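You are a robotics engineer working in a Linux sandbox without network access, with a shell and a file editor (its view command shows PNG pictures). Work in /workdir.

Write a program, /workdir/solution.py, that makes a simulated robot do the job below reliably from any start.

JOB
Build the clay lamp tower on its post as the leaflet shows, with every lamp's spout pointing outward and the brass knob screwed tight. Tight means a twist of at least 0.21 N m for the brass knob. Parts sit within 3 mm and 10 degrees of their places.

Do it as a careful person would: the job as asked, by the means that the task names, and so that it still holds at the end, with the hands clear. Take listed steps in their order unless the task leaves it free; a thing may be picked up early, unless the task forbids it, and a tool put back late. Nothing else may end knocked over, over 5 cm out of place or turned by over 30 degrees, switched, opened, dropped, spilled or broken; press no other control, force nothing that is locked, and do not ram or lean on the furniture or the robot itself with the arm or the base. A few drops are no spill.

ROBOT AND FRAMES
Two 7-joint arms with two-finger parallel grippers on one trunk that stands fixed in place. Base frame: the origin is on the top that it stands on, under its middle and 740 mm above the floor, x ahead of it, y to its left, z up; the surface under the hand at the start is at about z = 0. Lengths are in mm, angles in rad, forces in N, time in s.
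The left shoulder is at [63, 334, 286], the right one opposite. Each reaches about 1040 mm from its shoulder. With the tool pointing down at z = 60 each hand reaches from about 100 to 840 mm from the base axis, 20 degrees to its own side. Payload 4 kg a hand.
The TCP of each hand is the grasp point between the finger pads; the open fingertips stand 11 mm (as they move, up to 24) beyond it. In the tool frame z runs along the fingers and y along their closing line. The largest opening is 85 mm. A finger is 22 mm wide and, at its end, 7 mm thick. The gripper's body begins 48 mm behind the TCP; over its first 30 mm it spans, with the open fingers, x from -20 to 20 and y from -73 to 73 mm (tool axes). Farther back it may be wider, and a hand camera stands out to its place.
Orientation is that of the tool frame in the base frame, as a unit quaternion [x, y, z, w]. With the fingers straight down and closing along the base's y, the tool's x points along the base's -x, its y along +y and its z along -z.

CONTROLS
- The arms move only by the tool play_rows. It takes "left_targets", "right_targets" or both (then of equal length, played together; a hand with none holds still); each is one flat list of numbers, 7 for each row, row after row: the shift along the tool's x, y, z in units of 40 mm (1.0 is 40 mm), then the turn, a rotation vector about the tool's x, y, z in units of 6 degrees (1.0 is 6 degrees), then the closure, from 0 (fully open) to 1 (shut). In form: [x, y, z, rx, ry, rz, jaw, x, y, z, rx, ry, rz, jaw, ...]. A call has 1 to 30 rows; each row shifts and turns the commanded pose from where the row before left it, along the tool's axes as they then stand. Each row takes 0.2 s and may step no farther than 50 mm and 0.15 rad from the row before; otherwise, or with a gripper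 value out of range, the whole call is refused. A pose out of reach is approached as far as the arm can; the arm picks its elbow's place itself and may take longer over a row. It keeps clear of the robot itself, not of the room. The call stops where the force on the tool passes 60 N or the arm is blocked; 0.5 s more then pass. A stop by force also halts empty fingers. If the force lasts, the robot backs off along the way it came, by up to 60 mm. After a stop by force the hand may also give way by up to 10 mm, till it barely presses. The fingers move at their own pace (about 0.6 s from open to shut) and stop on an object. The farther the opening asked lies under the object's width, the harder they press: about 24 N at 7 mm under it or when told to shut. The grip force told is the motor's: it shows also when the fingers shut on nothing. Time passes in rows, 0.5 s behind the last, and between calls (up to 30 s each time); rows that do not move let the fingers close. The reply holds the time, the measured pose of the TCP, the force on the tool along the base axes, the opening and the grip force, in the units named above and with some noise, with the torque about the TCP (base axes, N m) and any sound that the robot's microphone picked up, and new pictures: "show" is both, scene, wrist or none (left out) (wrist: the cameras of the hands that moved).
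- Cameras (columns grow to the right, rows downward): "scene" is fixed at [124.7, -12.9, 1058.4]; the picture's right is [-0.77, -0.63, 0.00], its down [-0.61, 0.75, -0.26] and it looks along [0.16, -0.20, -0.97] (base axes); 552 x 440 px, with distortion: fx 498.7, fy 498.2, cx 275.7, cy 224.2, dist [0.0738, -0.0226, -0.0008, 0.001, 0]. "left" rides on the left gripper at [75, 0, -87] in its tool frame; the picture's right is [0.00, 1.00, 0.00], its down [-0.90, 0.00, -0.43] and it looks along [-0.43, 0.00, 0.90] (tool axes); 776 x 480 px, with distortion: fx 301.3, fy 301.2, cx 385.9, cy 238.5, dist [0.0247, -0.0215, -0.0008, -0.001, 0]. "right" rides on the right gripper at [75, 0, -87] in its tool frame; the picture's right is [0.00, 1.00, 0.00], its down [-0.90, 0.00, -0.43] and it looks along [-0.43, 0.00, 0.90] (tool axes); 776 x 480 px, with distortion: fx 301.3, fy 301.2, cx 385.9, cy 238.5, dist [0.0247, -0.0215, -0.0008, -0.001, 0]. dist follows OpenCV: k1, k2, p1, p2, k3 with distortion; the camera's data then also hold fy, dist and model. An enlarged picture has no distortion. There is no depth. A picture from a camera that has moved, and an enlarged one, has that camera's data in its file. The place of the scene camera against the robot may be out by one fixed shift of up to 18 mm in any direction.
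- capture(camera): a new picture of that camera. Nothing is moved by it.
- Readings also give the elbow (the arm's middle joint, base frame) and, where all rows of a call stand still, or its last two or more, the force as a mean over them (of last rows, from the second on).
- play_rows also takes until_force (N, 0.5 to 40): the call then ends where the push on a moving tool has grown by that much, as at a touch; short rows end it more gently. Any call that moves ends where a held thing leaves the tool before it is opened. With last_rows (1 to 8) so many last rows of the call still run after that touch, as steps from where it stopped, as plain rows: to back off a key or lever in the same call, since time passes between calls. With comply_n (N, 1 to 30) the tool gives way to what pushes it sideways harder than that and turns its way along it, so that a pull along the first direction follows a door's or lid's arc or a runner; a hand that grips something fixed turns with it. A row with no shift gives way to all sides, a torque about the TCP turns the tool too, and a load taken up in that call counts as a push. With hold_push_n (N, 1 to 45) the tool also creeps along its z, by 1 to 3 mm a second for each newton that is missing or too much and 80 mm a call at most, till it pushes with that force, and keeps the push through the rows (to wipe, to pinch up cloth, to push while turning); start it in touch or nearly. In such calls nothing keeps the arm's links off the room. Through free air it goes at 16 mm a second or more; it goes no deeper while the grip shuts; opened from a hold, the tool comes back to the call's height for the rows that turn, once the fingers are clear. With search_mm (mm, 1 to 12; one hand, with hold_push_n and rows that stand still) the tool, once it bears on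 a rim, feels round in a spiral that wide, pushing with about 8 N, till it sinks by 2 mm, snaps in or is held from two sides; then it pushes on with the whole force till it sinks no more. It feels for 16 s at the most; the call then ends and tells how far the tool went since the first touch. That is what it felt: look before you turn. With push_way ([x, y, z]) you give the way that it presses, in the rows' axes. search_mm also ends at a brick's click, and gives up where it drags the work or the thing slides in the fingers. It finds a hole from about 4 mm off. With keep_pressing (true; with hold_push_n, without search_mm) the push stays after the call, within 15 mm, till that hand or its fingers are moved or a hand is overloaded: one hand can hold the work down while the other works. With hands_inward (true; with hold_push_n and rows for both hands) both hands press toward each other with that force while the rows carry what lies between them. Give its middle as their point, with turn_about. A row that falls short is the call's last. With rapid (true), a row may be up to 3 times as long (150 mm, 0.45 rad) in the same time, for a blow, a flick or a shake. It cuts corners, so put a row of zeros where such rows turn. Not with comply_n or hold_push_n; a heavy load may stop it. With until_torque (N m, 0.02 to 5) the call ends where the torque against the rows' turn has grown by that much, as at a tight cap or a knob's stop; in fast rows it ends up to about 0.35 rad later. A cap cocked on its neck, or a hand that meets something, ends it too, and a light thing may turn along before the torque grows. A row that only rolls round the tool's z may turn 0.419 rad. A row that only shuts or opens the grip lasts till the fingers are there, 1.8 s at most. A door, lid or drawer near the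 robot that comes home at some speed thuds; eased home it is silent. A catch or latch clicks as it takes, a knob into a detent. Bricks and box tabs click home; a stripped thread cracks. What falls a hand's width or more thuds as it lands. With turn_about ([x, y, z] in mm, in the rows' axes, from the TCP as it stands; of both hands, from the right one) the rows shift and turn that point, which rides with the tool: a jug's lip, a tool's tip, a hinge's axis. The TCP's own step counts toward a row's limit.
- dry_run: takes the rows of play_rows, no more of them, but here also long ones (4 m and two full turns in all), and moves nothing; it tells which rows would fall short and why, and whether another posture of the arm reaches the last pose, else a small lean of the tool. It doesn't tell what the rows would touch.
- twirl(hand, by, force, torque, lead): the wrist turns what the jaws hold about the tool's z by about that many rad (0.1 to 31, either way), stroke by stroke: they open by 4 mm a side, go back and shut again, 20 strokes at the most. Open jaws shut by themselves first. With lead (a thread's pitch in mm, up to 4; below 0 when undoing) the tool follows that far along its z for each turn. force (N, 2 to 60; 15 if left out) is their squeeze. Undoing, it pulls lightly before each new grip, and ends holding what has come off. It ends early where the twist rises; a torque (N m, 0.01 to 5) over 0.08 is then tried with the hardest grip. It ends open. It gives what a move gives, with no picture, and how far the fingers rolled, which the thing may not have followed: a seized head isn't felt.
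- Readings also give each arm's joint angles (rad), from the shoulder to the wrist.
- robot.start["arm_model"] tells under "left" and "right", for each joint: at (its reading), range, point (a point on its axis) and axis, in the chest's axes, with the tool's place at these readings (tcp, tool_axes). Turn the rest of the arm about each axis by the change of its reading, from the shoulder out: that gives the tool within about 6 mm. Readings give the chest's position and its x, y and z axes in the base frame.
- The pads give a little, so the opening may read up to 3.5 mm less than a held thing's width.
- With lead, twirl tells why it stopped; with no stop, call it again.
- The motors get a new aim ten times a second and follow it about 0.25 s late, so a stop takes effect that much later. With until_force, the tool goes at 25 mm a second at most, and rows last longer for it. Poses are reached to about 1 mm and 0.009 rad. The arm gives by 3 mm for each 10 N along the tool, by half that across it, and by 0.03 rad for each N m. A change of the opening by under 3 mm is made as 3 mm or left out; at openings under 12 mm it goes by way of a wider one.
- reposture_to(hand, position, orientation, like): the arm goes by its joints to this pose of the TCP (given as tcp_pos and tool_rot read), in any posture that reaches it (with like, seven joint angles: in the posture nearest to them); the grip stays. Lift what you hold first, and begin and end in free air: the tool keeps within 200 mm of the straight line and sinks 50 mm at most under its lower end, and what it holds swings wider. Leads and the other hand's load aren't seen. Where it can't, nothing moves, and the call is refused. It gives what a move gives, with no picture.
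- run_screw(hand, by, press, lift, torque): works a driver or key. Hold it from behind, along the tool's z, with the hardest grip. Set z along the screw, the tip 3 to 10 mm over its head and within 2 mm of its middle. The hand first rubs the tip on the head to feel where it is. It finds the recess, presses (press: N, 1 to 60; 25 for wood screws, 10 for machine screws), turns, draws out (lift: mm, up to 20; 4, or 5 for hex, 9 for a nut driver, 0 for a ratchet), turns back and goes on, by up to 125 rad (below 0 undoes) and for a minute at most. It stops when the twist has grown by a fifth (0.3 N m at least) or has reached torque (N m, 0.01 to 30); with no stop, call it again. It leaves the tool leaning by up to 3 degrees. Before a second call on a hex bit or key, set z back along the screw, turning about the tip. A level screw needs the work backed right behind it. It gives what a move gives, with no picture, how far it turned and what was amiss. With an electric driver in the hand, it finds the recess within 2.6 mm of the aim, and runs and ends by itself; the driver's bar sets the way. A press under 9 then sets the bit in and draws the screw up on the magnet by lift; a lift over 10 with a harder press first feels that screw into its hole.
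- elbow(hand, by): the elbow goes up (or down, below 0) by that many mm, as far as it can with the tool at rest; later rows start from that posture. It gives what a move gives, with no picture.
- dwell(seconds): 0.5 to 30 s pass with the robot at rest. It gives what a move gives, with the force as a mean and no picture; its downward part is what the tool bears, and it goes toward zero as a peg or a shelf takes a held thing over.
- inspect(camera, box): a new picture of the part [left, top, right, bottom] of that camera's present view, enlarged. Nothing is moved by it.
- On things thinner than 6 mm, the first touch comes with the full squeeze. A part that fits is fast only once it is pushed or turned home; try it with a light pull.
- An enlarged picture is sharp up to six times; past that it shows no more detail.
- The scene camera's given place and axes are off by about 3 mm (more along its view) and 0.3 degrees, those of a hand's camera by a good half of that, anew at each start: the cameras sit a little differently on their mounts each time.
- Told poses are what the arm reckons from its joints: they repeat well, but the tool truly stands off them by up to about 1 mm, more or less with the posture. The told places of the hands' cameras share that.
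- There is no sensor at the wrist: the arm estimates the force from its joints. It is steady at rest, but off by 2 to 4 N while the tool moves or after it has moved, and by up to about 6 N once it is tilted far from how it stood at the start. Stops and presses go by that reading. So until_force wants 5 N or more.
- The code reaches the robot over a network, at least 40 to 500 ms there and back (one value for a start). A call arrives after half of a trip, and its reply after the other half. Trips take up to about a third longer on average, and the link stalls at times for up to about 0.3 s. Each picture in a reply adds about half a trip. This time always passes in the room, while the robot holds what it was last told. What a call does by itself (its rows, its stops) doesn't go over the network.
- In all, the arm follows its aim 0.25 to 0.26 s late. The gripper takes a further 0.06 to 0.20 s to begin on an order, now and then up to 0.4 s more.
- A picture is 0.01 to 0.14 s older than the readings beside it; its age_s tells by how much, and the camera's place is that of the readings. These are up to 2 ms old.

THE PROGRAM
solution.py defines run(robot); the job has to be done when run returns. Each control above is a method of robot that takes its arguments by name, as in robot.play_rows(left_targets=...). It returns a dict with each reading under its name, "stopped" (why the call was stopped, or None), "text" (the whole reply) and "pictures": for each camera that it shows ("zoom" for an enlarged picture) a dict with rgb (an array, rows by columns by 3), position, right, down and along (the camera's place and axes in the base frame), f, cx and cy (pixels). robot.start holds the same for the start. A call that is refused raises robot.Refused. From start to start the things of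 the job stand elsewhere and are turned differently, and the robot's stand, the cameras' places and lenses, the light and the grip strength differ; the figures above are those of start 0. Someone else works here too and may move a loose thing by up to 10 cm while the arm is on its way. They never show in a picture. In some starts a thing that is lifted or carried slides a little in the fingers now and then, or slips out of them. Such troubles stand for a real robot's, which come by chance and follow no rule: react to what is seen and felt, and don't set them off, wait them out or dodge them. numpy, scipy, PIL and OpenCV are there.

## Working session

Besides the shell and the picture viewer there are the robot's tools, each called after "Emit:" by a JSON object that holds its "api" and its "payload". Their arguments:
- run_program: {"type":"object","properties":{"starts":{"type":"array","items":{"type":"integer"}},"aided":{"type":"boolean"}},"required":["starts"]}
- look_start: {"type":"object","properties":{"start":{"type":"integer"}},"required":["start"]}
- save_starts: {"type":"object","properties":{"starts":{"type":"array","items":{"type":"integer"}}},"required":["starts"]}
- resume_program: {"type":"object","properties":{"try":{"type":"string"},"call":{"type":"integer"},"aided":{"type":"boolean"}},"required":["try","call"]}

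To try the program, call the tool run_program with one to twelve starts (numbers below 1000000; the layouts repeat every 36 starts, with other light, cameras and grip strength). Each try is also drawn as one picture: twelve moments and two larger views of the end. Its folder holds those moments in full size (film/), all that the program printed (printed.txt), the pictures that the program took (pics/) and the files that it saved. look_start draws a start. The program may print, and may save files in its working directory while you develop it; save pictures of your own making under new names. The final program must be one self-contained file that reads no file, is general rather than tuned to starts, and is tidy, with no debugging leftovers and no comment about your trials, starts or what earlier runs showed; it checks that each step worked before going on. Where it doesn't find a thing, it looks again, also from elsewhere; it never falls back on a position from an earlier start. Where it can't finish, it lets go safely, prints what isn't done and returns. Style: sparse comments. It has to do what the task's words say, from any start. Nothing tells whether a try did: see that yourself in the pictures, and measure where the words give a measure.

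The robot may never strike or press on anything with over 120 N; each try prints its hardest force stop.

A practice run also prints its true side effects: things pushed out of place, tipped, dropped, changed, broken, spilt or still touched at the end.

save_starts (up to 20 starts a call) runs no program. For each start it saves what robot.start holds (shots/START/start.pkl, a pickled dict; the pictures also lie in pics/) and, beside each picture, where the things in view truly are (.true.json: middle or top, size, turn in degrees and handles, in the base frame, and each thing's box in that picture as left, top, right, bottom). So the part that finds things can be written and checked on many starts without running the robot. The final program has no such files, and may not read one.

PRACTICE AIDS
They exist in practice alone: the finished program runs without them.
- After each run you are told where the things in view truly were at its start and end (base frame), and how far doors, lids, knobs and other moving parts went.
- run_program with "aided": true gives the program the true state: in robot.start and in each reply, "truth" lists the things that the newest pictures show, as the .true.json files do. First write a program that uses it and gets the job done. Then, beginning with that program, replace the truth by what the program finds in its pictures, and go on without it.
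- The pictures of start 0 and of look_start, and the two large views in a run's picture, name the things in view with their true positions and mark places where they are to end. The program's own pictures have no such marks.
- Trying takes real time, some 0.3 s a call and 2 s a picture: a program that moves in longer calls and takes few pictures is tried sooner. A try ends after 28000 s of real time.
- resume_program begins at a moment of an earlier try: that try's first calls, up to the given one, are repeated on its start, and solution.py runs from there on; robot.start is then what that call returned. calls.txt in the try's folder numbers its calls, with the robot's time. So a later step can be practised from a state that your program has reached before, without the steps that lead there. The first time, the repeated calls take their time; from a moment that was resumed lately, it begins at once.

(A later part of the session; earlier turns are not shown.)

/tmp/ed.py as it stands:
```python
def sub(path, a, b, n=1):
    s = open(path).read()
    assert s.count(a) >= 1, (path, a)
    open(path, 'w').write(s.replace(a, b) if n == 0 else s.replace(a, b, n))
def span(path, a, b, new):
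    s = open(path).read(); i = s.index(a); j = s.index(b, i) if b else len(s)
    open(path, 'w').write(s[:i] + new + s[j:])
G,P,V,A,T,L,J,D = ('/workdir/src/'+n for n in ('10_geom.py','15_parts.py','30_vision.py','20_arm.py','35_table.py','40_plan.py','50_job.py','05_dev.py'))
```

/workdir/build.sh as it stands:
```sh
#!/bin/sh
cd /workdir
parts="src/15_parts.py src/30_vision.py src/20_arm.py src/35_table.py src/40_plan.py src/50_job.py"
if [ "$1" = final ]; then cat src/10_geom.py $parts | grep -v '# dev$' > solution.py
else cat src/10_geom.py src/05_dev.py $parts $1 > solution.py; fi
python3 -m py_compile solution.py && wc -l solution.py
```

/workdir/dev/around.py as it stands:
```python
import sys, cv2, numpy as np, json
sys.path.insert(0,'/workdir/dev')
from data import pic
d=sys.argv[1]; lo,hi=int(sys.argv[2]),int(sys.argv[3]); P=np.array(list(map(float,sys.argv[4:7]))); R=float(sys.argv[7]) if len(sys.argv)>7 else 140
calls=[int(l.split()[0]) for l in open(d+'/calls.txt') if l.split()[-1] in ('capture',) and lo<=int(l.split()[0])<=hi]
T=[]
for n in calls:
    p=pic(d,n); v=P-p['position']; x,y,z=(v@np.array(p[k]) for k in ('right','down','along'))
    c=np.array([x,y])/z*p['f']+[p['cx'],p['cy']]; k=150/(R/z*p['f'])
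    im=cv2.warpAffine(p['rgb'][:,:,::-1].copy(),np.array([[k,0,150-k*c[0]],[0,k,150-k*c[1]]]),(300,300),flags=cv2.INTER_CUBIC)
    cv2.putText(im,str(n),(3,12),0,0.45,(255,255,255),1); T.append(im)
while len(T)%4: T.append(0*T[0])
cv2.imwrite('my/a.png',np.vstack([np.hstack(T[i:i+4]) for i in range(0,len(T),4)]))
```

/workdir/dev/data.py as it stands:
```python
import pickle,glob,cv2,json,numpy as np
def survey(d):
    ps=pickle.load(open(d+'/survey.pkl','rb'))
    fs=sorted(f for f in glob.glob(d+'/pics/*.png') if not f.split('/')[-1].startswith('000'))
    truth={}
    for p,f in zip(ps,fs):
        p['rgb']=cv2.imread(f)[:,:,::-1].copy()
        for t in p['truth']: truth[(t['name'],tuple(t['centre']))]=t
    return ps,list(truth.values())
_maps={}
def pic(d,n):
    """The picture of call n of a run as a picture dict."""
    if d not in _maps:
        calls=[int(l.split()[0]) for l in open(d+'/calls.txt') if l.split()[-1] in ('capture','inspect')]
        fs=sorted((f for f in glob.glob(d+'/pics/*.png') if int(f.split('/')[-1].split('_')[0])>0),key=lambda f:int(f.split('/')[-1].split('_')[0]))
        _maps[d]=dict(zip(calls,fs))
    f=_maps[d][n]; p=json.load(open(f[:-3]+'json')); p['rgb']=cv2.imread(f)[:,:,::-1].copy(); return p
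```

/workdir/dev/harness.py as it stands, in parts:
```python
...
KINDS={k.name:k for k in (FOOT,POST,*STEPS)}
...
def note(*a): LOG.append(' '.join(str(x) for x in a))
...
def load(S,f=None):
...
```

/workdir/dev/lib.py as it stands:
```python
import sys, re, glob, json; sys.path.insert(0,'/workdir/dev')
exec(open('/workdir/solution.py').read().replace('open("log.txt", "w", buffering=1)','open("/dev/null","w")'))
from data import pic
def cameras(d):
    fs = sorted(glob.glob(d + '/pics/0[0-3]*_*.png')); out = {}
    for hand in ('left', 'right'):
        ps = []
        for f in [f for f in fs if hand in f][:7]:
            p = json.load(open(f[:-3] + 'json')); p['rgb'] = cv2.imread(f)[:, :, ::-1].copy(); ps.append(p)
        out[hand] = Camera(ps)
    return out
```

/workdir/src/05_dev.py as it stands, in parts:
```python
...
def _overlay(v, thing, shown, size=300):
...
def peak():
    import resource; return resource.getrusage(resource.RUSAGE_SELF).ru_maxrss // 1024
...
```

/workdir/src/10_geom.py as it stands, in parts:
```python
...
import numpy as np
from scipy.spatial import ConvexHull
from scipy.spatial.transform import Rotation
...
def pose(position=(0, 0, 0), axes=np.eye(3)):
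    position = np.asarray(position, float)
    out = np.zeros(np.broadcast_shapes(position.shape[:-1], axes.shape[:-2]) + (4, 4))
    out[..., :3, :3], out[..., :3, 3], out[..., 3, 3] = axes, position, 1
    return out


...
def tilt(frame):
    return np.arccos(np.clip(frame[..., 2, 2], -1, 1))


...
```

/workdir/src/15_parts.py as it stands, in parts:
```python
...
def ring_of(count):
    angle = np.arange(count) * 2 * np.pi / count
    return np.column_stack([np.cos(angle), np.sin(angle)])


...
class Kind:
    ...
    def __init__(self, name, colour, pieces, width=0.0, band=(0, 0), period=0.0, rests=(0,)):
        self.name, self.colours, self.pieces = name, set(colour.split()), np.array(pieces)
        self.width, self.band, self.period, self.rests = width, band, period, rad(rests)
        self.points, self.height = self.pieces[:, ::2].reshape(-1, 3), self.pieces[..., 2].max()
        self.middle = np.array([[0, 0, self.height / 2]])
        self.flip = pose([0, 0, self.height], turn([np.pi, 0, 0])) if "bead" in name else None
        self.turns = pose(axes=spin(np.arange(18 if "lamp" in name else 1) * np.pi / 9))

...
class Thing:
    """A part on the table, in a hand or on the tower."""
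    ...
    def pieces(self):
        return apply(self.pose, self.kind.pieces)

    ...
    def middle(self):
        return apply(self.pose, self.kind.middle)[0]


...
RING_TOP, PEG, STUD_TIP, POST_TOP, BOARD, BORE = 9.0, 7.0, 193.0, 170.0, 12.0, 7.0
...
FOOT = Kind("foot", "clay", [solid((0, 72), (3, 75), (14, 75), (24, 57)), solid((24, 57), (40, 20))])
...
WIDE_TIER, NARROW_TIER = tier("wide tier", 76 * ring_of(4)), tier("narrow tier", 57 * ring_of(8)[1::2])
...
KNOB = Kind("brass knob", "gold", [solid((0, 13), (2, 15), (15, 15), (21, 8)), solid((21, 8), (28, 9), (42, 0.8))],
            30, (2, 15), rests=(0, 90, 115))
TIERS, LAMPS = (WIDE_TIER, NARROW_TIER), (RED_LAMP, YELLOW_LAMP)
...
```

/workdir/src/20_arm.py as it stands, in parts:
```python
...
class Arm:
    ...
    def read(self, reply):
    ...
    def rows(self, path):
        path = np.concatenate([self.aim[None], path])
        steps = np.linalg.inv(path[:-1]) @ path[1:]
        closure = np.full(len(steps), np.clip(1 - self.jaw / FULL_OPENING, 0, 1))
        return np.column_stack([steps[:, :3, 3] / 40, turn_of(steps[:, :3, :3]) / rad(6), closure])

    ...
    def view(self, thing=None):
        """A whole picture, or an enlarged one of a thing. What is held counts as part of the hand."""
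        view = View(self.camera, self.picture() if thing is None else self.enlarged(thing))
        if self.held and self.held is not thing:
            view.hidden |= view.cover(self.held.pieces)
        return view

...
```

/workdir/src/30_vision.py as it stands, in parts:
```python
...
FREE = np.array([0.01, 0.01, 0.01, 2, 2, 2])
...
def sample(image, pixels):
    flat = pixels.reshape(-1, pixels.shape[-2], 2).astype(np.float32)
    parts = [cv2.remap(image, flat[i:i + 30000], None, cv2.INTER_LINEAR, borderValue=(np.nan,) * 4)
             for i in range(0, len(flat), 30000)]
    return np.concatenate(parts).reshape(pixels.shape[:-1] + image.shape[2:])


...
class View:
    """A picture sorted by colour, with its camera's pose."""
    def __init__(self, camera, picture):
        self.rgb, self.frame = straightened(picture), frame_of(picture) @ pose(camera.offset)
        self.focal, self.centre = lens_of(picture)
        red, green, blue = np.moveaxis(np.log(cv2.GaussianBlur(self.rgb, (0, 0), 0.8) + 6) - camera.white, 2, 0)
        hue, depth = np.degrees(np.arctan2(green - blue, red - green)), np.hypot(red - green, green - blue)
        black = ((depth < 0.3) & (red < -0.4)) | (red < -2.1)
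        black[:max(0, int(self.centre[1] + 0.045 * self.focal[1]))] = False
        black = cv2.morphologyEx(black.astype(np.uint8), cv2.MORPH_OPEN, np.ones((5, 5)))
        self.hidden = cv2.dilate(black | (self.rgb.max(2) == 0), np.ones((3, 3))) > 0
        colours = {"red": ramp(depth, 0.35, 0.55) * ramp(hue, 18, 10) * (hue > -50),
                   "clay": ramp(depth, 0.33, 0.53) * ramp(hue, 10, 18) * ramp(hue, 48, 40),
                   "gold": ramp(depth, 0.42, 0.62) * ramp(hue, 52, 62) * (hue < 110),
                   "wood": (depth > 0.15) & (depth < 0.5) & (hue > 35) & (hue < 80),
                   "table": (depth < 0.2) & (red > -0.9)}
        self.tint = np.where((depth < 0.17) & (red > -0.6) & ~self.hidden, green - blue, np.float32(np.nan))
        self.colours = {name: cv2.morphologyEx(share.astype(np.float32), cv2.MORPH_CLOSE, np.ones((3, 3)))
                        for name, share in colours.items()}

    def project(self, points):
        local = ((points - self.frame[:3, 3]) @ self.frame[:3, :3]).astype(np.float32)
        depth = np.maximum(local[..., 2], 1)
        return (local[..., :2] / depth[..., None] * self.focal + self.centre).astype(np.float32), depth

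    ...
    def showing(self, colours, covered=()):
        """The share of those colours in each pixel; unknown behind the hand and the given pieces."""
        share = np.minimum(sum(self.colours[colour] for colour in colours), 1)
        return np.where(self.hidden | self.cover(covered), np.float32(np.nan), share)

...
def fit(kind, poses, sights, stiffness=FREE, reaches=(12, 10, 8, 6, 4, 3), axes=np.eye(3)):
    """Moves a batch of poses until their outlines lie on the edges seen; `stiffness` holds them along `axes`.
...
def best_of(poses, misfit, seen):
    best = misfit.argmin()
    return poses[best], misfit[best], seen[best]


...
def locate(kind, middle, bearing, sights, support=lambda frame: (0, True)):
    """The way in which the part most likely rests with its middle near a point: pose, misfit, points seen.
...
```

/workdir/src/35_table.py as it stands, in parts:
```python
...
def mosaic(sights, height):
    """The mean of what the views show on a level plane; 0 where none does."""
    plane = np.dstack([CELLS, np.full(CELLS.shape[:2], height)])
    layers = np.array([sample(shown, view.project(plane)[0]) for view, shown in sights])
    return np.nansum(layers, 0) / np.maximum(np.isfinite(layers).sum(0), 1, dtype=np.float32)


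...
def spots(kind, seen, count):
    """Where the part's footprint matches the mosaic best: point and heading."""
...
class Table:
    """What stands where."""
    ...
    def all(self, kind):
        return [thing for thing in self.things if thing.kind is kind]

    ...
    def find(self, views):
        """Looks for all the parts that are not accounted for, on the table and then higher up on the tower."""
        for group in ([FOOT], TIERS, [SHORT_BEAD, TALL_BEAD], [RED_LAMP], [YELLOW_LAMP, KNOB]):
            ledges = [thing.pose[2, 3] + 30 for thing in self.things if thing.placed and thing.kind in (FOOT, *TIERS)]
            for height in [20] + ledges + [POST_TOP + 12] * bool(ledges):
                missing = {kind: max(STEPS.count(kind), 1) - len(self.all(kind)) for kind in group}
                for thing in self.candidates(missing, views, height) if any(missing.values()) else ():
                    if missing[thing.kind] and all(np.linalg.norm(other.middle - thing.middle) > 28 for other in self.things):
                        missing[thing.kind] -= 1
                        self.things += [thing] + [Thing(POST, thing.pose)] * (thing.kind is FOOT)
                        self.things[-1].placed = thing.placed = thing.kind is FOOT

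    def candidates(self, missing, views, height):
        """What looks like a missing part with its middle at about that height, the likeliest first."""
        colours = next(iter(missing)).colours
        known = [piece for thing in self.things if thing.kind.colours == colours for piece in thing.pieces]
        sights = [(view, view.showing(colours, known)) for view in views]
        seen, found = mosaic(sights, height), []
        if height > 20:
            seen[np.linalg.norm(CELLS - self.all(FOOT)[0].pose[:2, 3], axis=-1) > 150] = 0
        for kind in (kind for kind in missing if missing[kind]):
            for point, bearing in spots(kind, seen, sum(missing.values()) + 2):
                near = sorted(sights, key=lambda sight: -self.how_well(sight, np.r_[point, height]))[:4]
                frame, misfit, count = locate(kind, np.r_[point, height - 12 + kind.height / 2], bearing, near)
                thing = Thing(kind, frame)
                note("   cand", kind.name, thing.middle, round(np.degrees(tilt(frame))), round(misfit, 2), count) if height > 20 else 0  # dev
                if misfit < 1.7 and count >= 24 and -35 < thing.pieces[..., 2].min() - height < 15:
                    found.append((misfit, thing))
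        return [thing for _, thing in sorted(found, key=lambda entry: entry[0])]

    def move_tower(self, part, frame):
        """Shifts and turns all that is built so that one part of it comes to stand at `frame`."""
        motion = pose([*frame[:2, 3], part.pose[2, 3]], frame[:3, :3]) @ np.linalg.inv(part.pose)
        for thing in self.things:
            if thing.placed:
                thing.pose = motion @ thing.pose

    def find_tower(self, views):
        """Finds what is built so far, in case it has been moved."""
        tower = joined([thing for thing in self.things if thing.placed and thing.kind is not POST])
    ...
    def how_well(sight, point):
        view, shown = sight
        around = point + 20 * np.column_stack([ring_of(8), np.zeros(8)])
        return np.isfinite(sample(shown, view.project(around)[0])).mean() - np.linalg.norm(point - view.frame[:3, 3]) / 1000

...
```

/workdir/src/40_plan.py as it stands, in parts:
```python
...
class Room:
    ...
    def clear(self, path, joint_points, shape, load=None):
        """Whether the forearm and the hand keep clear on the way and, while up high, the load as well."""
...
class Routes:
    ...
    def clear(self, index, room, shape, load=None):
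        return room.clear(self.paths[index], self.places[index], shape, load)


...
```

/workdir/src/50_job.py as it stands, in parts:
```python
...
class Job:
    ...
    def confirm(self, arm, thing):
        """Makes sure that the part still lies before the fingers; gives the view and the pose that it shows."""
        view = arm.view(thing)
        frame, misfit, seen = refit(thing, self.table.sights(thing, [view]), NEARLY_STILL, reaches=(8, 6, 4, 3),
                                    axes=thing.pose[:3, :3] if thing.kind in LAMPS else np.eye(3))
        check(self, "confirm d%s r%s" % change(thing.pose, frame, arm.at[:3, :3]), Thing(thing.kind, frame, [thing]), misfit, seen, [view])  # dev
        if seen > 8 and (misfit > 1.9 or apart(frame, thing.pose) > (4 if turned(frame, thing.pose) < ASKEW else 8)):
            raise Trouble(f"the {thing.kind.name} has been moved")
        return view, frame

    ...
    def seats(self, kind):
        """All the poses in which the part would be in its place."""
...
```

View /workdir/my/a.png

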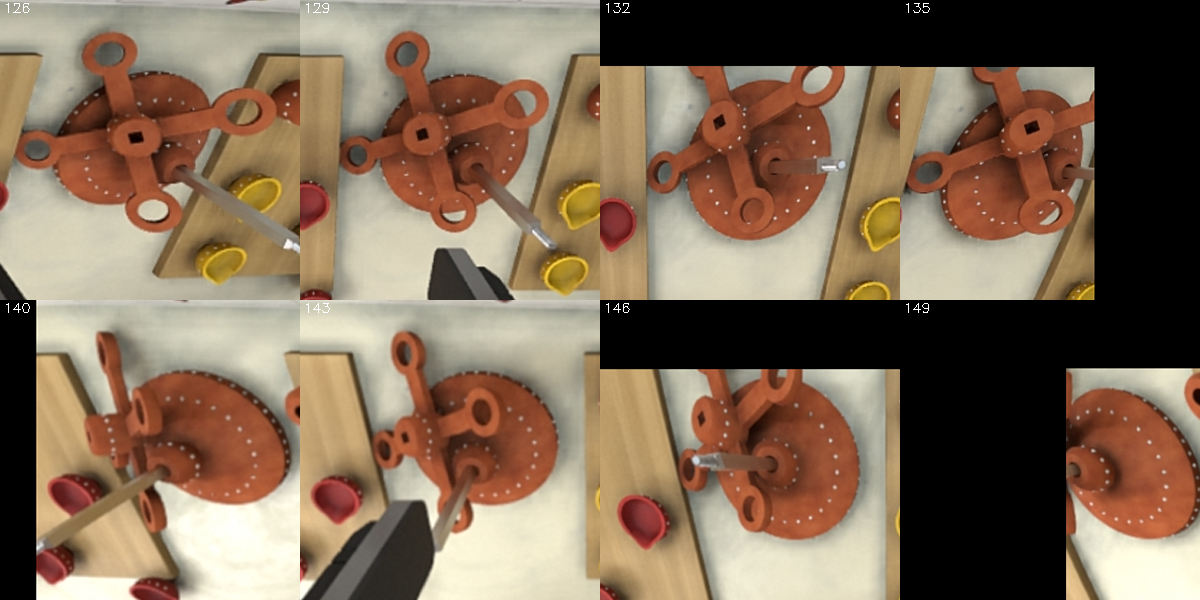

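```bash
cd /workdir && for s in 1 30; do echo == $s; grep -E "survey|off:|knob|TROUBLE" runs/019_start$s/log.txt | cut -c1-170 | head -30; done; python3 dev/around.py runs/019_start1 1 50 314 -397 11 45; cp my/a.png my/b.png; grep -n capture runs/019_start30/calls.txt | tail -50 | awk '{printf "%s@%s ", $1,$2}'
```

```text
== 1
   47 survey: 14 things; offsets [-1.7  0.2  3.3] [-0.2 -0.7  0.3] real 87
   47    off: red lamp [242.6 351.   40.1] err [-2.3  3.1 16.2] tilt 161/0 dyaw -0.3
  694 TROUBLE no brass knob was found
  730 survey: 14 things; offsets [-1.7  0.2  3.3] [-0.2 -0.7  0.3] real 1181
  730 TROUBLE no brass knob was found
  765 survey: 15 things; offsets [-1.7  0.2  3.3] [-0.2 -0.7  0.3] real 1216
  765    off: brass knob [ 312.  -395.6    8.5] err [-2.   1.4 -2.5] tilt 91/115 dyaw 0.0
  769    look brass knob [0. 0. 0.]
  771    look brass knob [150.   0.   0.]
  771    examine brass knob m0.54 n47 err [-1.5  1.4  0.7] tilt 114/115 dyaw 0.0 #705
  774 plan brass knob right cost 6.3 SHIFT w30 tilt 114 lean 80 az 0 z 11 | world slant 34 toward 54
  780    confirm d[-1.6 -0.   1.1] r[0.1 0.  0.2] brass knob m1.25 n42 err [-2.6 -0.2  0.7] tilt 114/115 dyaw 0.0 #713
  784    confirm d[-1.1  0.9  0.7] r[-0.2 -0.  -0.3] brass knob m1.67 n26 err [-1.6 -0.2  0.7] tilt 114/115 dyaw 0.0 #716
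  816    look brass knob [0. 0. 0.]
  818    look brass knob [150.   0.   0.]
  818    examine brass knob m0.27 n43 err [-1.1  1.4 -0. ] tilt 0/0 dyaw 0.0 #742
  818 plan brass knob right cost 1.3 direct tilt 0 lean 0 az -75 z 28 | world slant 0 toward 38
  824    confirm d[-0.4  0.9  0. ] r[0.  0.  0.1] brass knob m0.75 n38 err [-0.9  0.4 -0. ] tilt 0/0 dyaw 0.0 #747
  828    confirm d[-0.6  1.1 -0. ] r[-0.  0.  0.] brass knob m0.36 n31 err [-0.9  0.1  0. ] tilt 0/0 dyaw 0.0 #750
  859    look brass knob [-50. -50.   0.]
  859    verify d[ 1.1 -0.5 -0.2] r[ -0.   -0.1 -23.4] brass knob m0.16 n32 err [-2.2  0.5 -1.2] tilt 0/0 dyaw 0.0 #778
  859 DONE brass knob real 1337 rss 492
 1060    look brass knob [ 0. 50.  0.]
 1062    look brass knob [-150.   50.   50.]
 1062    tight [319.2  10.8 178.4] brass knob m0.69 n63 err [-1.8  0.8  0.4] tilt 0/0 dyaw 0.0 #806
 1102 survey: 15 things; offsets [-1.7  0.2  3.3] [-0.2 -0.7  0.3] real 1902
== 30
   47 survey: 14 things; offsets [-0.   0.4 -2. ] [ 1.7 -0.3  2.2] real 86
  283 TROUBLE the red lamp has been moved
  323 survey: 15 things; offsets [-0.   0.4 -2. ] [ 1.7 -0.3  2.2] real 537
  323    off: brass knob [ 257.4 -591.9   12.4] err [-0.6  1.1 -2.6] tilt 72/90 dyaw 0.0
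  792    look brass knob [0. 0. 0.]
  794    look brass knob [150.   0.   0.]
  794    examine brass knob m0.73 n56 err [0.  0.7 0.2] tilt 90/90 dyaw 0.0 #682
  794 plan brass knob right cost 1.6 SHIFT w30 tilt 90 lean 63 az 0 z 21 | world slant 27 toward -22
  800    confirm d[-0.9  0.3  0.5] r[ 0.2 -0.   0.4] brass knob m0.69 n46 err [-1.1  0.7  0.1] tilt 90/90 dyaw 0.0 #688
  804    confirm d[ 0.7  1.  -0.2] r[-0.2  0.  -0.3] brass knob m1.97 n16 err [ 0.4 -0.3  0.1] tilt 90/90 dyaw 0.0 #691
  804 TROUBLE the brass knob has been moved
  842 survey: 15 things; offsets [-0.   0.4 -2. ] [ 1.7 -0.3  2.2] real 1284
  842    off: brass knob [ 257.7 -591.9   11.9] err [-0.3  1.1 -3.1] tilt 76/90 dyaw 0.0
  848    look brass knob [0. 0. 0.]
  850    look brass knob [150.   0.   0.]
  850    examine brass knob m0.77 n48 err [ 0.2  0.5 -0.2] tilt 96/90 dyaw 0.0 #737
  850 plan brass knob right cost 4.9 SHIFT w30 tilt 96 lean 63 az 0 z 21 | world slant 33 toward -22
  857    confirm d[-1.2  0.4  0.8] r[ 0.1 -0.   0.1] brass knob m1.08 n46 err [-1.3  0.7 -0.2] tilt 96/90 dyaw 0.0 #743
  861    confirm d[ 0.2  0.6 -0. ] r[-0.1 -0.  -0.2] brass knob m2.11 n18 err [ 0.1 -0.  -0.2] tilt 96/90 dyaw 0.0 #746
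  861 TROUBLE the brass knob has been moved
  899 survey: 14 things; offsets [-0.   0.4 -2. ] [ 1.7 -0.3  2.2] real 1340
  899 TROUBLE no brass knob was found
  944 survey: 15 things; offsets [-0.   0.4 -2. ] [ 1.7 -0.3  2.2] real 1386
  944    off: brass knob [ 258.2 -591.8   11.8] err [ 0.2  1.2 -3.2] tilt 81/90 dyaw 0.0
  954    look brass knob [0. 0. 0.]
  956    look brass knob [150.   0.   0.]
  956    examine brass knob m0.63 n63 err [-0.2  0.2 -1.7] tilt 93/90 dyaw 0.0 #827
  956 plan brass knob right cost 4.1 SHIFT w30 tilt 93 lean 90 az 0 z 11 | world slant 3 toward -24
  964    confirm d[-0.9 -0.4  0.1] r[-0.   0.  -0.2] brass knob m0.38 n42 err [-0.9  1.  -1.7] tilt 93/90 dyaw 0.0 #833
  968    confirm d[-1.1  0.   0. ] r[-0.  -0.  -0.6] brass knob m0.32 n22 err [-1.2  0.8 -1.7] tilt 93/90 dyaw 0.0 #836
540:540@638.1 547:547@643.5 567:567@666.3 582:582@680.9 590:590@688.1 610:610@714.0 625:625@728.8 633:633@740.5 653:653@766.9 668:668@781.4 676:676@790.6 701:701@816.3 704:704@819.1 707:707@821.4 710:710@824.0 716:716@831.2 719:719@833.8 722:722@836.1 725:725@838.8 731:731@847.2 756:756@875.0 759:759@877.6 762:762@879.7 765:765@882.7 770:770@888.5 773:773@891.1 776:776@893.4 779:779@896.1 787:787@908.2 794:794@920.7 797:797@922.9 800:800@925.6 805:805@931.6 808:808@934.2 811:811@937.3 814:814@939.9 821:821@952.6 856:856@997.9 876:876@1021.8 895:895@1039.4 902:902@1045.1 920:920@1238.3 932:932@1250.3 935:935@1253.1 938:938@1255.4 941:941@1258.1 947:947@1265.0 950:950@1267.6 953:953@1270.0 956:956@1273.5 
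```

View /workdir/my/b.png

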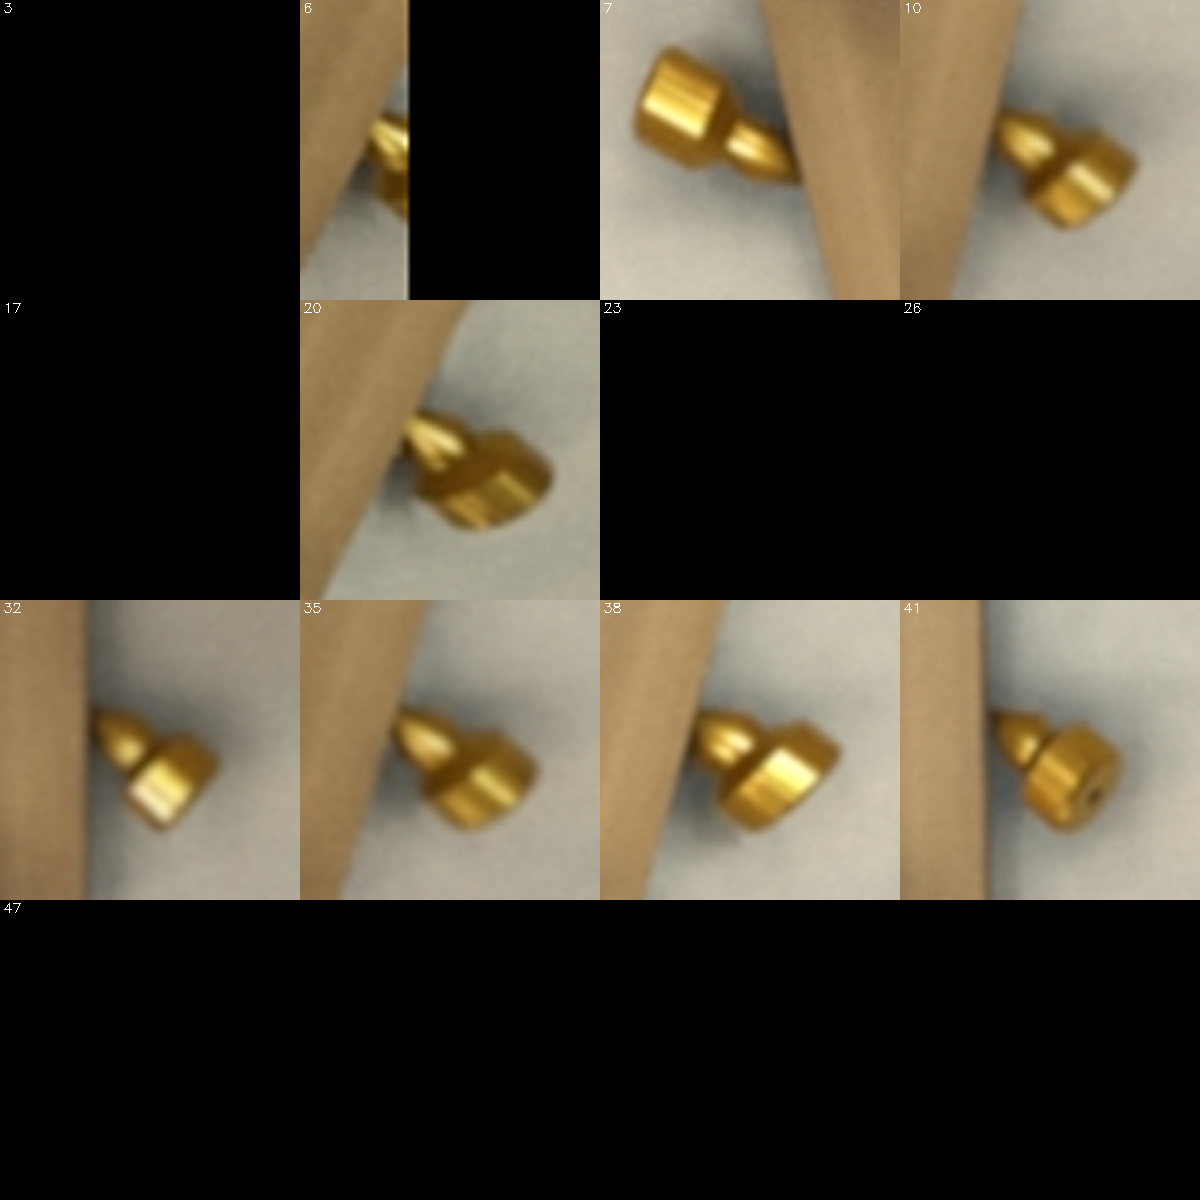

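```bash
cd /workdir && cat > /tmp/t.py <<'EOF'
exec(open('/workdir/dev/lib.py').read())
T=[]
def crop(v,im,P,R=45):
    c,z=v.project(np.array(P,float)); k=100/(R/z*v.focal[0])
    return cv2.warpAffine(im,np.array([[k,0,100-k*c[0]],[0,k,100-k*c[1]]],float),(200,200),flags=cv2.INTER_LINEAR)
for d,P,ns in (('runs/019_start1',(314,-397,11),(32,35,38,41,713,716)),('runs/019_start30',(258,-593,15),(770,773,776,779,691,746))):
    cam=cameras(d)['right']; rows=[[],[],[]]
    for n in ns:
        v=View(cam,pic(d,n))
        r,g,b=np.moveaxis(np.log(cv2.GaussianBlur(v.rgb,(0,0),0.8)+6)-cam.white,2,0); hue,dep=np.degrees(np.arctan2(g-b,r-g)),np.hypot(r-g,g-b)
        rows[0].append(crop(v,np.clip(v.rgb[:,:,::-1],0,255).astype('u1'),P))
        m=np.dstack([v.hidden*255,v.colours['gold']*255,v.colours['clay']*255]).astype('u1'); rows[1].append(crop(v,m,P))
        h,dp=crop(v,hue.astype('f4'),P),crop(v,dep.astype('f4'),P)
        rows[2].append(cv2.applyColorMap(np.clip((h-30)*4,0,255).astype('u1'),cv2.COLORMAP_TURBO)*(dp>0.5)[...,None].astype('u1'))
        print(d,n,np.percentile(h[dp>0.65],[2,10,50,90]).round(),np.percentile(dp[dp>0.65],[10,50,90]).round(2), 'wood', np.median(h[(dp>.2)&(dp<.55)]).round(), np.percentile(dp[(dp>.2)&(dp<.6)],[50,90]).round(2))
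    T+= [np.hstack(r) for r in rows]
cv2.imwrite('my/a.png',np.vstack(T))
EOF
python3 /tmp/t.py
```

```text
runs/019_start1 32 [67. 68. 73. 77.] [0.7 0.9 1.1] wood 57.0 [0.3 0.3]
runs/019_start1 35 [69. 71. 74. 77.] [0.7 0.9 1.4] wood 59.0 [0.3 0.4]
runs/019_start1 38 [68. 70. 74. 77.] [0.7 0.9 1.1] wood 59.0 [0.3 0.4]
runs/019_start1 41 [67. 70. 74. 76.] [0.7 0.9 1.1] wood 56.0 [0.3 0.3]
runs/019_start1 713 [67. 71. 73. 75.] [0.8 1.1 1.5] wood 53.0 [0.4 0.4]
runs/019_start1 716 [65. 69. 72. 75.] [0.9 1.2 1.4] wood 53.0 [0.4 0.4]
runs/019_start30 770 [70. 71. 74. 76.] [0.7 0.9 1.2] wood 66.0 [0.4 0.6]
runs/019_start30 773 [69. 71. 74. 76.] [0.7 1.  1.2] wood 65.0 [0.4 0.6]
runs/019_start30 776 [69. 71. 74. 78.] [0.7 1.  1.2] wood 65.0 [0.4 0.6]
runs/019_start30 779 [69. 71. 74. 76.] [0.7 1.  1.1] wood 65.0 [0.4 0.6]
runs/019_start30 691 [63. 68. 74. 78.] [0.8 1.  1.2] wood 59.0 [0.4 0.6]
runs/019_start30 746 [60. 67. 73. 78.] [0.7 0.9 1.2] wood 53.0 [0.4 0.5]
```

View /workdir/my/a.png

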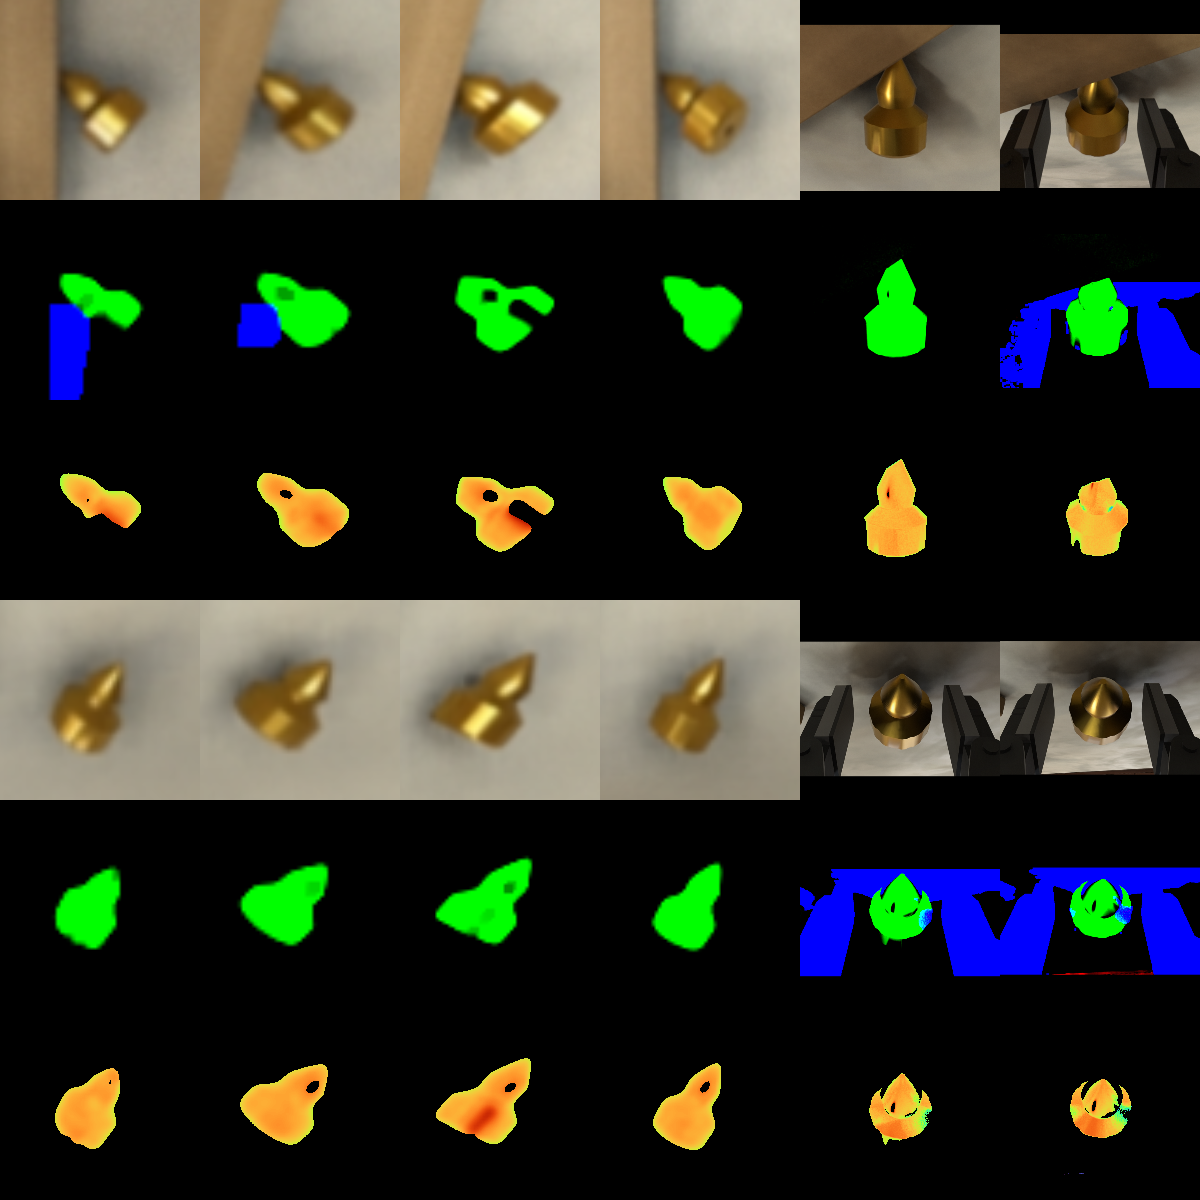

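```bash
cd /workdir && cat > dev/resurvey.py <<'EOF'
exec(open('/workdir/dev/harness.py').read())
def surveys(d):
    """For each survey of a run: the call numbers of its eight pictures and the hands."""
    calls=[(int(l.split()[0]),float(l.split()[1])) for l in open(d+'/calls.txt') if l.split()[-1]=='capture']
    times=[float(l.split()[0]) for l in open(d+'/log.txt') if 'survey:' in l]
    return [[n for n,t in calls if t<=T+0.6][-8:] for T in times]
def views_of(d,ns,cam=None):
    cam=cam or cameras(d)
    return [View(cam['left' if i<4 else 'right'],pic(d,n)) for i,n in enumerate(ns)]
def table_before(d,n):
    fs=[f for f in sorted(glob.glob(d+'/state_*')) if int(f[-8:-4])>n] or sorted(glob.glob(d+'/state_*'))[-1:]
    t=Table(); st=pickle.load(open(fs[0],'rb'))
    if st['done'] and n>60:
        for name,P,placed in st['things']:
            if placed: th=Thing(KINDS[name],P); th.placed=True; t.things.append(th)
    return t
EOF
cat > /tmp/t.py <<'EOF'
exec(open('/workdir/dev/resurvey.py').read())
for d,idx,P in (('runs/019_start1',(0,1,2),(314,-397,11)),('runs/019_start30',(0,1,3),(258,-593,15)),('runs/019_start34',(0,4,5),(292,-665,15))):
    cam=cameras(d); S=surveys(d)
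    for i in idx:
        views=views_of(d,S[i],cam)
        sights=[(v,v.showing({'gold'})) for v in views]; seen=mosaic(sights,20)
        sp=[p for p,_ in spots(KNOB,seen,12) if np.linalg.norm(p-P[:2])<30]
        for p in sp[:1]:
            near=sorted(sights,key=lambda s:-Table.how_well(s,np.r_[p,20]))[:4]
            f,m,c=locate(KNOB,np.r_[p,8+21],0.0,near); th=Thing(KNOB,f)
            print(d,i,p,th.middle,round(np.degrees(tilt(f))),'m%.2f'%m,c,'low %.1f'%th.pieces[...,2].min(),[round(Table.how_well(s,np.r_[p,20]),2) for s in near])
        if not sp: print(d,i,'no spot')
EOF
OMP_NUM_THREADS=1 python3 /tmp/t.py
```

```text
runs/019_start1 0 [ 310. -396.] [ 308.8 -399.5   17.1] 0 m2.00 155 low -3.9 [np.float64(0.61), np.float64(0.51), np.float64(0.3), np.float64(0.21)]
runs/019_start1 1 [ 310. -396.] [ 309.2 -399.1   18. ] 0 m1.94 155 low -3.0 [np.float64(0.61), np.float64(0.51), np.float64(0.3), np.float64(0.21)]
runs/019_start1 2 [ 310. -394.] [ 312.  -395.5    8.5] 91 m1.53 158 low -6.4 [np.float64(0.6), np.float64(0.48), np.float64(0.3), np.float64(0.08)]
runs/019_start30 0 [ 256. -586.] [ 257.2 -591.7   12.3] 80 m1.53 188 low -5.7 [np.float64(0.59), np.float64(0.5), np.float64(0.47), np.float64(0.39)]
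runs/019_start30 1 [ 256. -586.] [ 257.3 -591.9   12.6] 72 m1.48 186 low -7.5 [np.float64(0.59), np.float64(0.5), np.float64(0.47), np.float64(0.39)]
runs/019_start30 3 [ 256. -586.] [ 248.7 -589.4   19.3] 0 m2.11 184 low -1.7 [np.float64(0.57), np.float64(0.46), np.float64(0.44), np.float64(0.35)]
runs/019_start34 0 [ 288. -670.] [ 284.2 -675.1   18.3] 0 m1.73 152 low -2.7 [np.float64(0.6), np.float64(0.5), np.float64(0.29), np.float64(0.26)]
runs/019_start34 4 [ 288. -670.] [ 284.3 -674.8   18.6] 0 m1.83 162 low -2.4 [np.float64(0.6), np.float64(0.5), np.float64(0.38), np.float64(0.17)]
runs/019_start34 5 [ 288. -670.] [ 284.2 -675.    20.8] 0 m1.71 177 low -0.2 [np.float64(0.58), np.float64(0.46), np.float64(0.38), np.float64(0.35)]
```

```bash
cd /workdir && cat > /tmp/e2.py <<'EOF'
exec(open('/tmp/ed.py').read())
sub(V, '''        self.tint = np.where(''', '''        gleams = (red > 0.1) & (depth > 0.1) & (hue > 52) & (hue < 130)
        near = np.ones((2 * round(self.focal[0] / 100) + 1,) * 2)
        colours["gold"] = np.maximum(colours["gold"], gleams * (cv2.dilate(colours["gold"], near) > 0.9))
        self.tint = np.where(''')
EOF
cp src/30_vision.py /tmp/vision_before.py; cat > /tmp/t2.py <<'EOF'
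exec(open('/workdir/dev/lib.py').read())
for d,ns in (('runs/019_start1',(32,38,35)),('runs/019_start30',(770,776)),('runs/019_start34',(32,35,38,41))):
    cam=cameras(d)['right']
    for n in ns:
        try: v=View(cam,pic(d,n))
        except KeyError: continue
        r,g,b=np.moveaxis(np.log(cv2.GaussianBlur(v.rgb,(0,0),0.8)+6)-cam.white,2,0); hue,dep=np.degrees(np.arctan2(g-b,r-g)),np.hypot(r-g,g-b)
        gold=v.colours['gold']>0.5; hole=(cv2.morphologyEx(gold.astype('u1'),cv2.MORPH_CLOSE,np.ones((9,9)))>0)&~gold&(r>0)
        tab=(dep<0.15)&(r>-0.5)
        print(d,n,'table r',np.percentile(r[tab],[50,95,99.9]).round(2).tolist(),'gleam n',hole.sum(), *(['r',np.percentile(r[hole],[10,50,90]).round(2).tolist(),'dep',np.percentile(dep[hole],[10,50,90]).round(2).tolist(),'hue',np.percentile(hue[hole],[10,50,90]).round().tolist()] if hole.any() else []))
EOF
python3 /tmp/t2.py
```

```text
runs/019_start1 32 table r [-0.11, 0.15, 0.19] gleam n 3 r [0.05, 0.14, 0.17] dep [0.44, 0.44, 0.48] hue [79.0, 81.0, 82.0]
runs/019_start1 38 table r [-0.01, 0.24, 0.25] gleam n 78 r [0.07, 0.2, 0.24] dep [0.23, 0.35, 0.5] hue [76.0, 85.0, 95.0]
runs/019_start1 35 table r [-0.02, 0.21, 0.25] gleam n 0
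runs/019_start30 770 table r [-0.01, 0.17, 0.34] gleam n 43 r [0.01, 0.07, 0.22] dep [0.04, 0.25, 0.44] hue [-69.0, 71.0, 75.0]
runs/019_start30 776 table r [0.07, 0.34, 0.34] gleam n 4 r [0.02, 0.06, 0.07] dep [0.49, 0.5, 0.51] hue [71.0, 71.0, 72.0]
runs/019_start34 32 table r [-0.06, 0.14, 0.2] gleam n 0
runs/019_start34 35 table r [-0.03, 0.09, 0.19] gleam n 0
runs/019_start34 38 table r [0.08, 0.2, 0.2] gleam n 3 r [0.11, 0.15, 0.15] dep [0.5, 0.51, 0.51] hue [77.0, 78.0, 78.0]
runs/019_start34 41 table r [-0.02, 0.19, 0.2] gleam n 9 r [0.07, 0.12, 0.15] dep [0.45, 0.48, 0.5] hue [77.0, 79.0, 80.0]
```

```bash
cd /workdir && cat > /tmp/e2.py <<'EOF'
exec(open('/tmp/ed.py').read())
sub(V, '''        self.tint = np.where(''', '''        gleams = (red > 0) & (depth > 0.2) & (hue > 65) & (hue < 110)
        filled = cv2.morphologyEx(colours["gold"], cv2.MORPH_CLOSE, np.ones((2 * round(self.focal[0] / 75) + 1,) * 2))
        colours["gold"] = np.where(gleams, filled, colours["gold"])
        self.tint = np.where(''')
sub(P, '''        self.turns = ''', '''        self.gloss = 0.6 * ("brass" in name)
        self.turns = ''')
sub(T, "if misfit < 1.7 and count >= 24", "if misfit < 1.7 + kind.gloss and count >= 24")
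sub(J, "(misfit > 1.9 or apart", "(misfit > 1.9 + thing.kind.gloss or apart")
EOF
python3 /tmp/e2.py && ./build.sh && cat > /tmp/t3.py <<'EOF'
exec(open('/workdir/dev/resurvey.py').read())
for d in sys.argv[1:]:
    cam=cameras(d); S=surveys(d); out=[]
    for i in (0,-1):
        views=views_of(d,S[i],cam); t=table_before(d,S[i][0]) if i else Table()
        if i==0: t.find(views)
        true=t.all(KNOB); t.things=[x for x in t.things if x.kind is not KNOB]
        sights=[(v,v.showing({'gold'},[p for x in t.things if x.kind.colours=={'gold'} for p in x.pieces])) for v in views]
        for p,_ in spots(KNOB,mosaic(sights,20),4):
            near=sorted(sights,key=lambda s:-Table.how_well(s,np.r_[p,20]))[:4]
            f,m,c=locate(KNOB,np.r_[p,8+21],0.0,near); th=Thing(KNOB,f)
            out.append('%d%s %s t%.0f m%.2f n%d low %.0f'%(i,'*' if true and np.linalg.norm(true[0].middle-th.middle)<20 else '',th.middle.round(),np.degrees(tilt(f)),m,c,th.pieces[...,2].min()))
    print(d[5:],' | '.join(out),flush=True)
EOF
export OMP_NUM_THREADS=1; (python3 /tmp/t3.py runs/019_start{0,1,2,3,13,14} > /tmp/a.txt 2>&1 & python3 /tmp/t3.py runs/019_start{16,25,30,33,34,28} > /tmp/b.txt 2>&1; wait); cat /tmp/a.txt /tmp/b.txt; grep -h "still there" runs/019_*/log.txt | awk '{print $(NF>12?6:6)}' | sort | tail -5;  grep -h "still there" runs/019_*/log.txt | wc -l
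```

```text
1689 solution.py
019_start0 0* [ 367. -566.   25.] t86 m1.11 n191 low 9
019_start1 0* [ 309. -399.   17.] t0 m2.01 n155 low -4
019_start2 0* [ 345. -608.   31.] t0 m0.84 n173 low 10
019_start3 0* [ 341. -554.   30.] t0 m0.88 n174 low 9
019_start13 0* [ 321. -626.   26.] t91 m0.94 n185 low 11
019_start14 0* [ 445. -636.   25.] t93 m0.89 n190 low 11
019_start16 0* [ 272. -571.   26.] t80 m1.58 n172 low 7
019_start25 0* [ 172. -629.   18.] t0 m1.25 n182 low -3
019_start30 0* [ 257. -592.   12.] t80 m1.53 n188 low -6
019_start33 0* [ 301. -606.   17.] t0 m1.52 n173 low -4
019_start34 0* [ 284. -675.   18.] t0 m1.78 n154 low -3 | -1 [ 291. -668.   13.] t83 m1.34 n177 low -4 | -1 [ 198. -563.   31.] t82 m1.79 n191 low 14 | -1 [ 251. -391.   53.] t0 m2.26 n186 low 32 | -1 [ 340. -387.   51.] t0 m2.21 n171 low 30
019_start28 0* [ 128. -221.    8.] t101 m1.24 n171 low -6 | -1 [ 128. -222.    7.] t109 m1.17 n195 low -5 | -1 [158. -21.  29.] t91 m1.77 n185 low 15 | -1 [194. -97.  32.] t106 m1.84 n189 low 19 | -1 [286.  38.  65.] t0 m2.21 n168 low 44
m0.96
m1.01
m1.02
m1.04
m1.19
156
```

```bash
cd /workdir && cat > /tmp/e3.py <<'EOF'
exec(open('/tmp/ed.py').read())
sub(G, "from scipy.spatial import ConvexHull", "from scipy import ndimage\nfrom scipy.spatial import ConvexHull")
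sub(T, "- height < 15:", "- height < 10:")
sub(T, '''                        self.things[-1].placed = thing.placed = thing.kind is FOOT
''', '''                        self.things[-1].placed = thing.placed = thing.kind is FOOT
        for kind in TIERS:
            if self.all(FOOT) and not self.all(kind):
                self.find_fallen(kind, views)

    def find_fallen(self, kind, views, step=6):
        """Looks for a tier that lies aslant: it fills the space where the views agree on clay that no other part explains."""
        grid = np.moveaxis(np.indices((140, 210, 70)), 0, -1) * step + np.r_[self.all(FOOT)[0].pose[:2, 3] - [440, 630], -102]
        sights = [(view, view.showing(kind.colours, self.pieces())) for view in views]
        votes = sum(np.nan_to_num(3 * sample(shown, view.project(grid)[0]) - 2) for view, shown in sights)
        votes = np.where(grid[..., 2] < 0, -4, np.clip(votes, -4, 4))
        inner = np.pad(np.ones(np.array(votes.shape) - 34, bool), 17)
        hubs = np.argsort(-ndimage.gaussian_filter(np.maximum(votes, 0), 8) * (votes >= 0) * inner, axis=None)[:3000]
        votes = (votes + ndimage.maximum_filter(votes, 3)).ravel()
        rings = (kind.seats[:, None] + 14 * ring_of(4)).reshape(-1, 2)
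        plate = np.concatenate([rings, 0.35 * kind.seats, 0.6 * kind.seats])
        points = np.r_[np.column_stack([plate, np.full(len(plate), RING_TOP / 2)]), [[0, 0, 28]] * 2] - kind.middle
        found = []
        for axes in Rotation.random(6000, random_state=0).as_matrix():
            score = votes[hubs[:, None] + (points @ axes.T / step).round().astype(int) @ (np.array(inner.strides))].sum(1)
            found.append((score.max(), pose(grid.reshape(-1, 3)[hubs[score.argmax()]] - axes @ kind.middle[0], axes)))
        starts = np.array([frame for _, frame in sorted(found, key=lambda entry: -entry[0])[:10]])
        near = sorted(sights, key=lambda sight: -self.how_well(sight, starts[0, :3, 3]))[:5]
        poses, misfit, seen = fit(kind, starts, near, FREE, (14, 12, 10, 8, 6, 4, 3, 3))
        frame, misfit, seen = best_of(poses, misfit + (seen < 0.7 * seen.max()), seen)
        note("   fallen", kind.name, Thing(kind, frame).middle, "tilt %.0f m%.2f n%d" % (np.degrees(tilt(frame)), misfit, seen), "votes", max(s for s, _ in found))  # dev
        if misfit < 1.7 and seen > 60:
            self.things.append(Thing(kind, frame))
''')
EOF
python3 /tmp/e3.py && ./build.sh && cat > /tmp/t.py <<'EOF'
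exec(open('/workdir/dev/resurvey.py').read())
d='runs/019_start34'; cam=cameras(d); T=[]
for ns in surveys(d)[1:5]:
    views=views_of(d,ns,cam); t=Table(); st=pickle.load(open(sorted(glob.glob(d+'/state_*'))[-1],'rb'))
    for name,P,placed in st['things']:
        if name!='wide tier': th=Thing(KINDS[name],P); th.placed=placed; t.things.append(th)
    t0=time.time(); LOG.clear(); t.find_fallen(WIDE_TIER,views); print(LOG,time.time()-t0,peak())
    for th in t.all(WIDE_TIER): T.append(np.hstack([_overlay(v,th,s) for v,s in t.sights(th,[views[i] for i in (0,1,4,5)])]))
cv2.imwrite('my/a.png',np.vstack(T[:2]))
EOF
OMP_NUM_THREADS=1 python3 /tmp/t.py
```

```text
1717 solution.py
['   fallen wide tier [ 416.5 -203.    52.5] tilt 36 m0.68 n314 votes 114.78372'] 2.0768282413482666 418
['   fallen wide tier [ 416.2 -202.9   52.2] tilt 36 m0.68 n371 votes 126.2675'] 1.9971051216125488 505
['   fallen wide tier [ 416.4 -203.2   52.2] tilt 35 m0.65 n277 votes 109.02026'] 2.0244345664978027 505
['   fallen wide tier [ 416.5 -203.    52.6] tilt 36 m0.68 n315 votes 117.929405'] 1.9845974445343018 505
```

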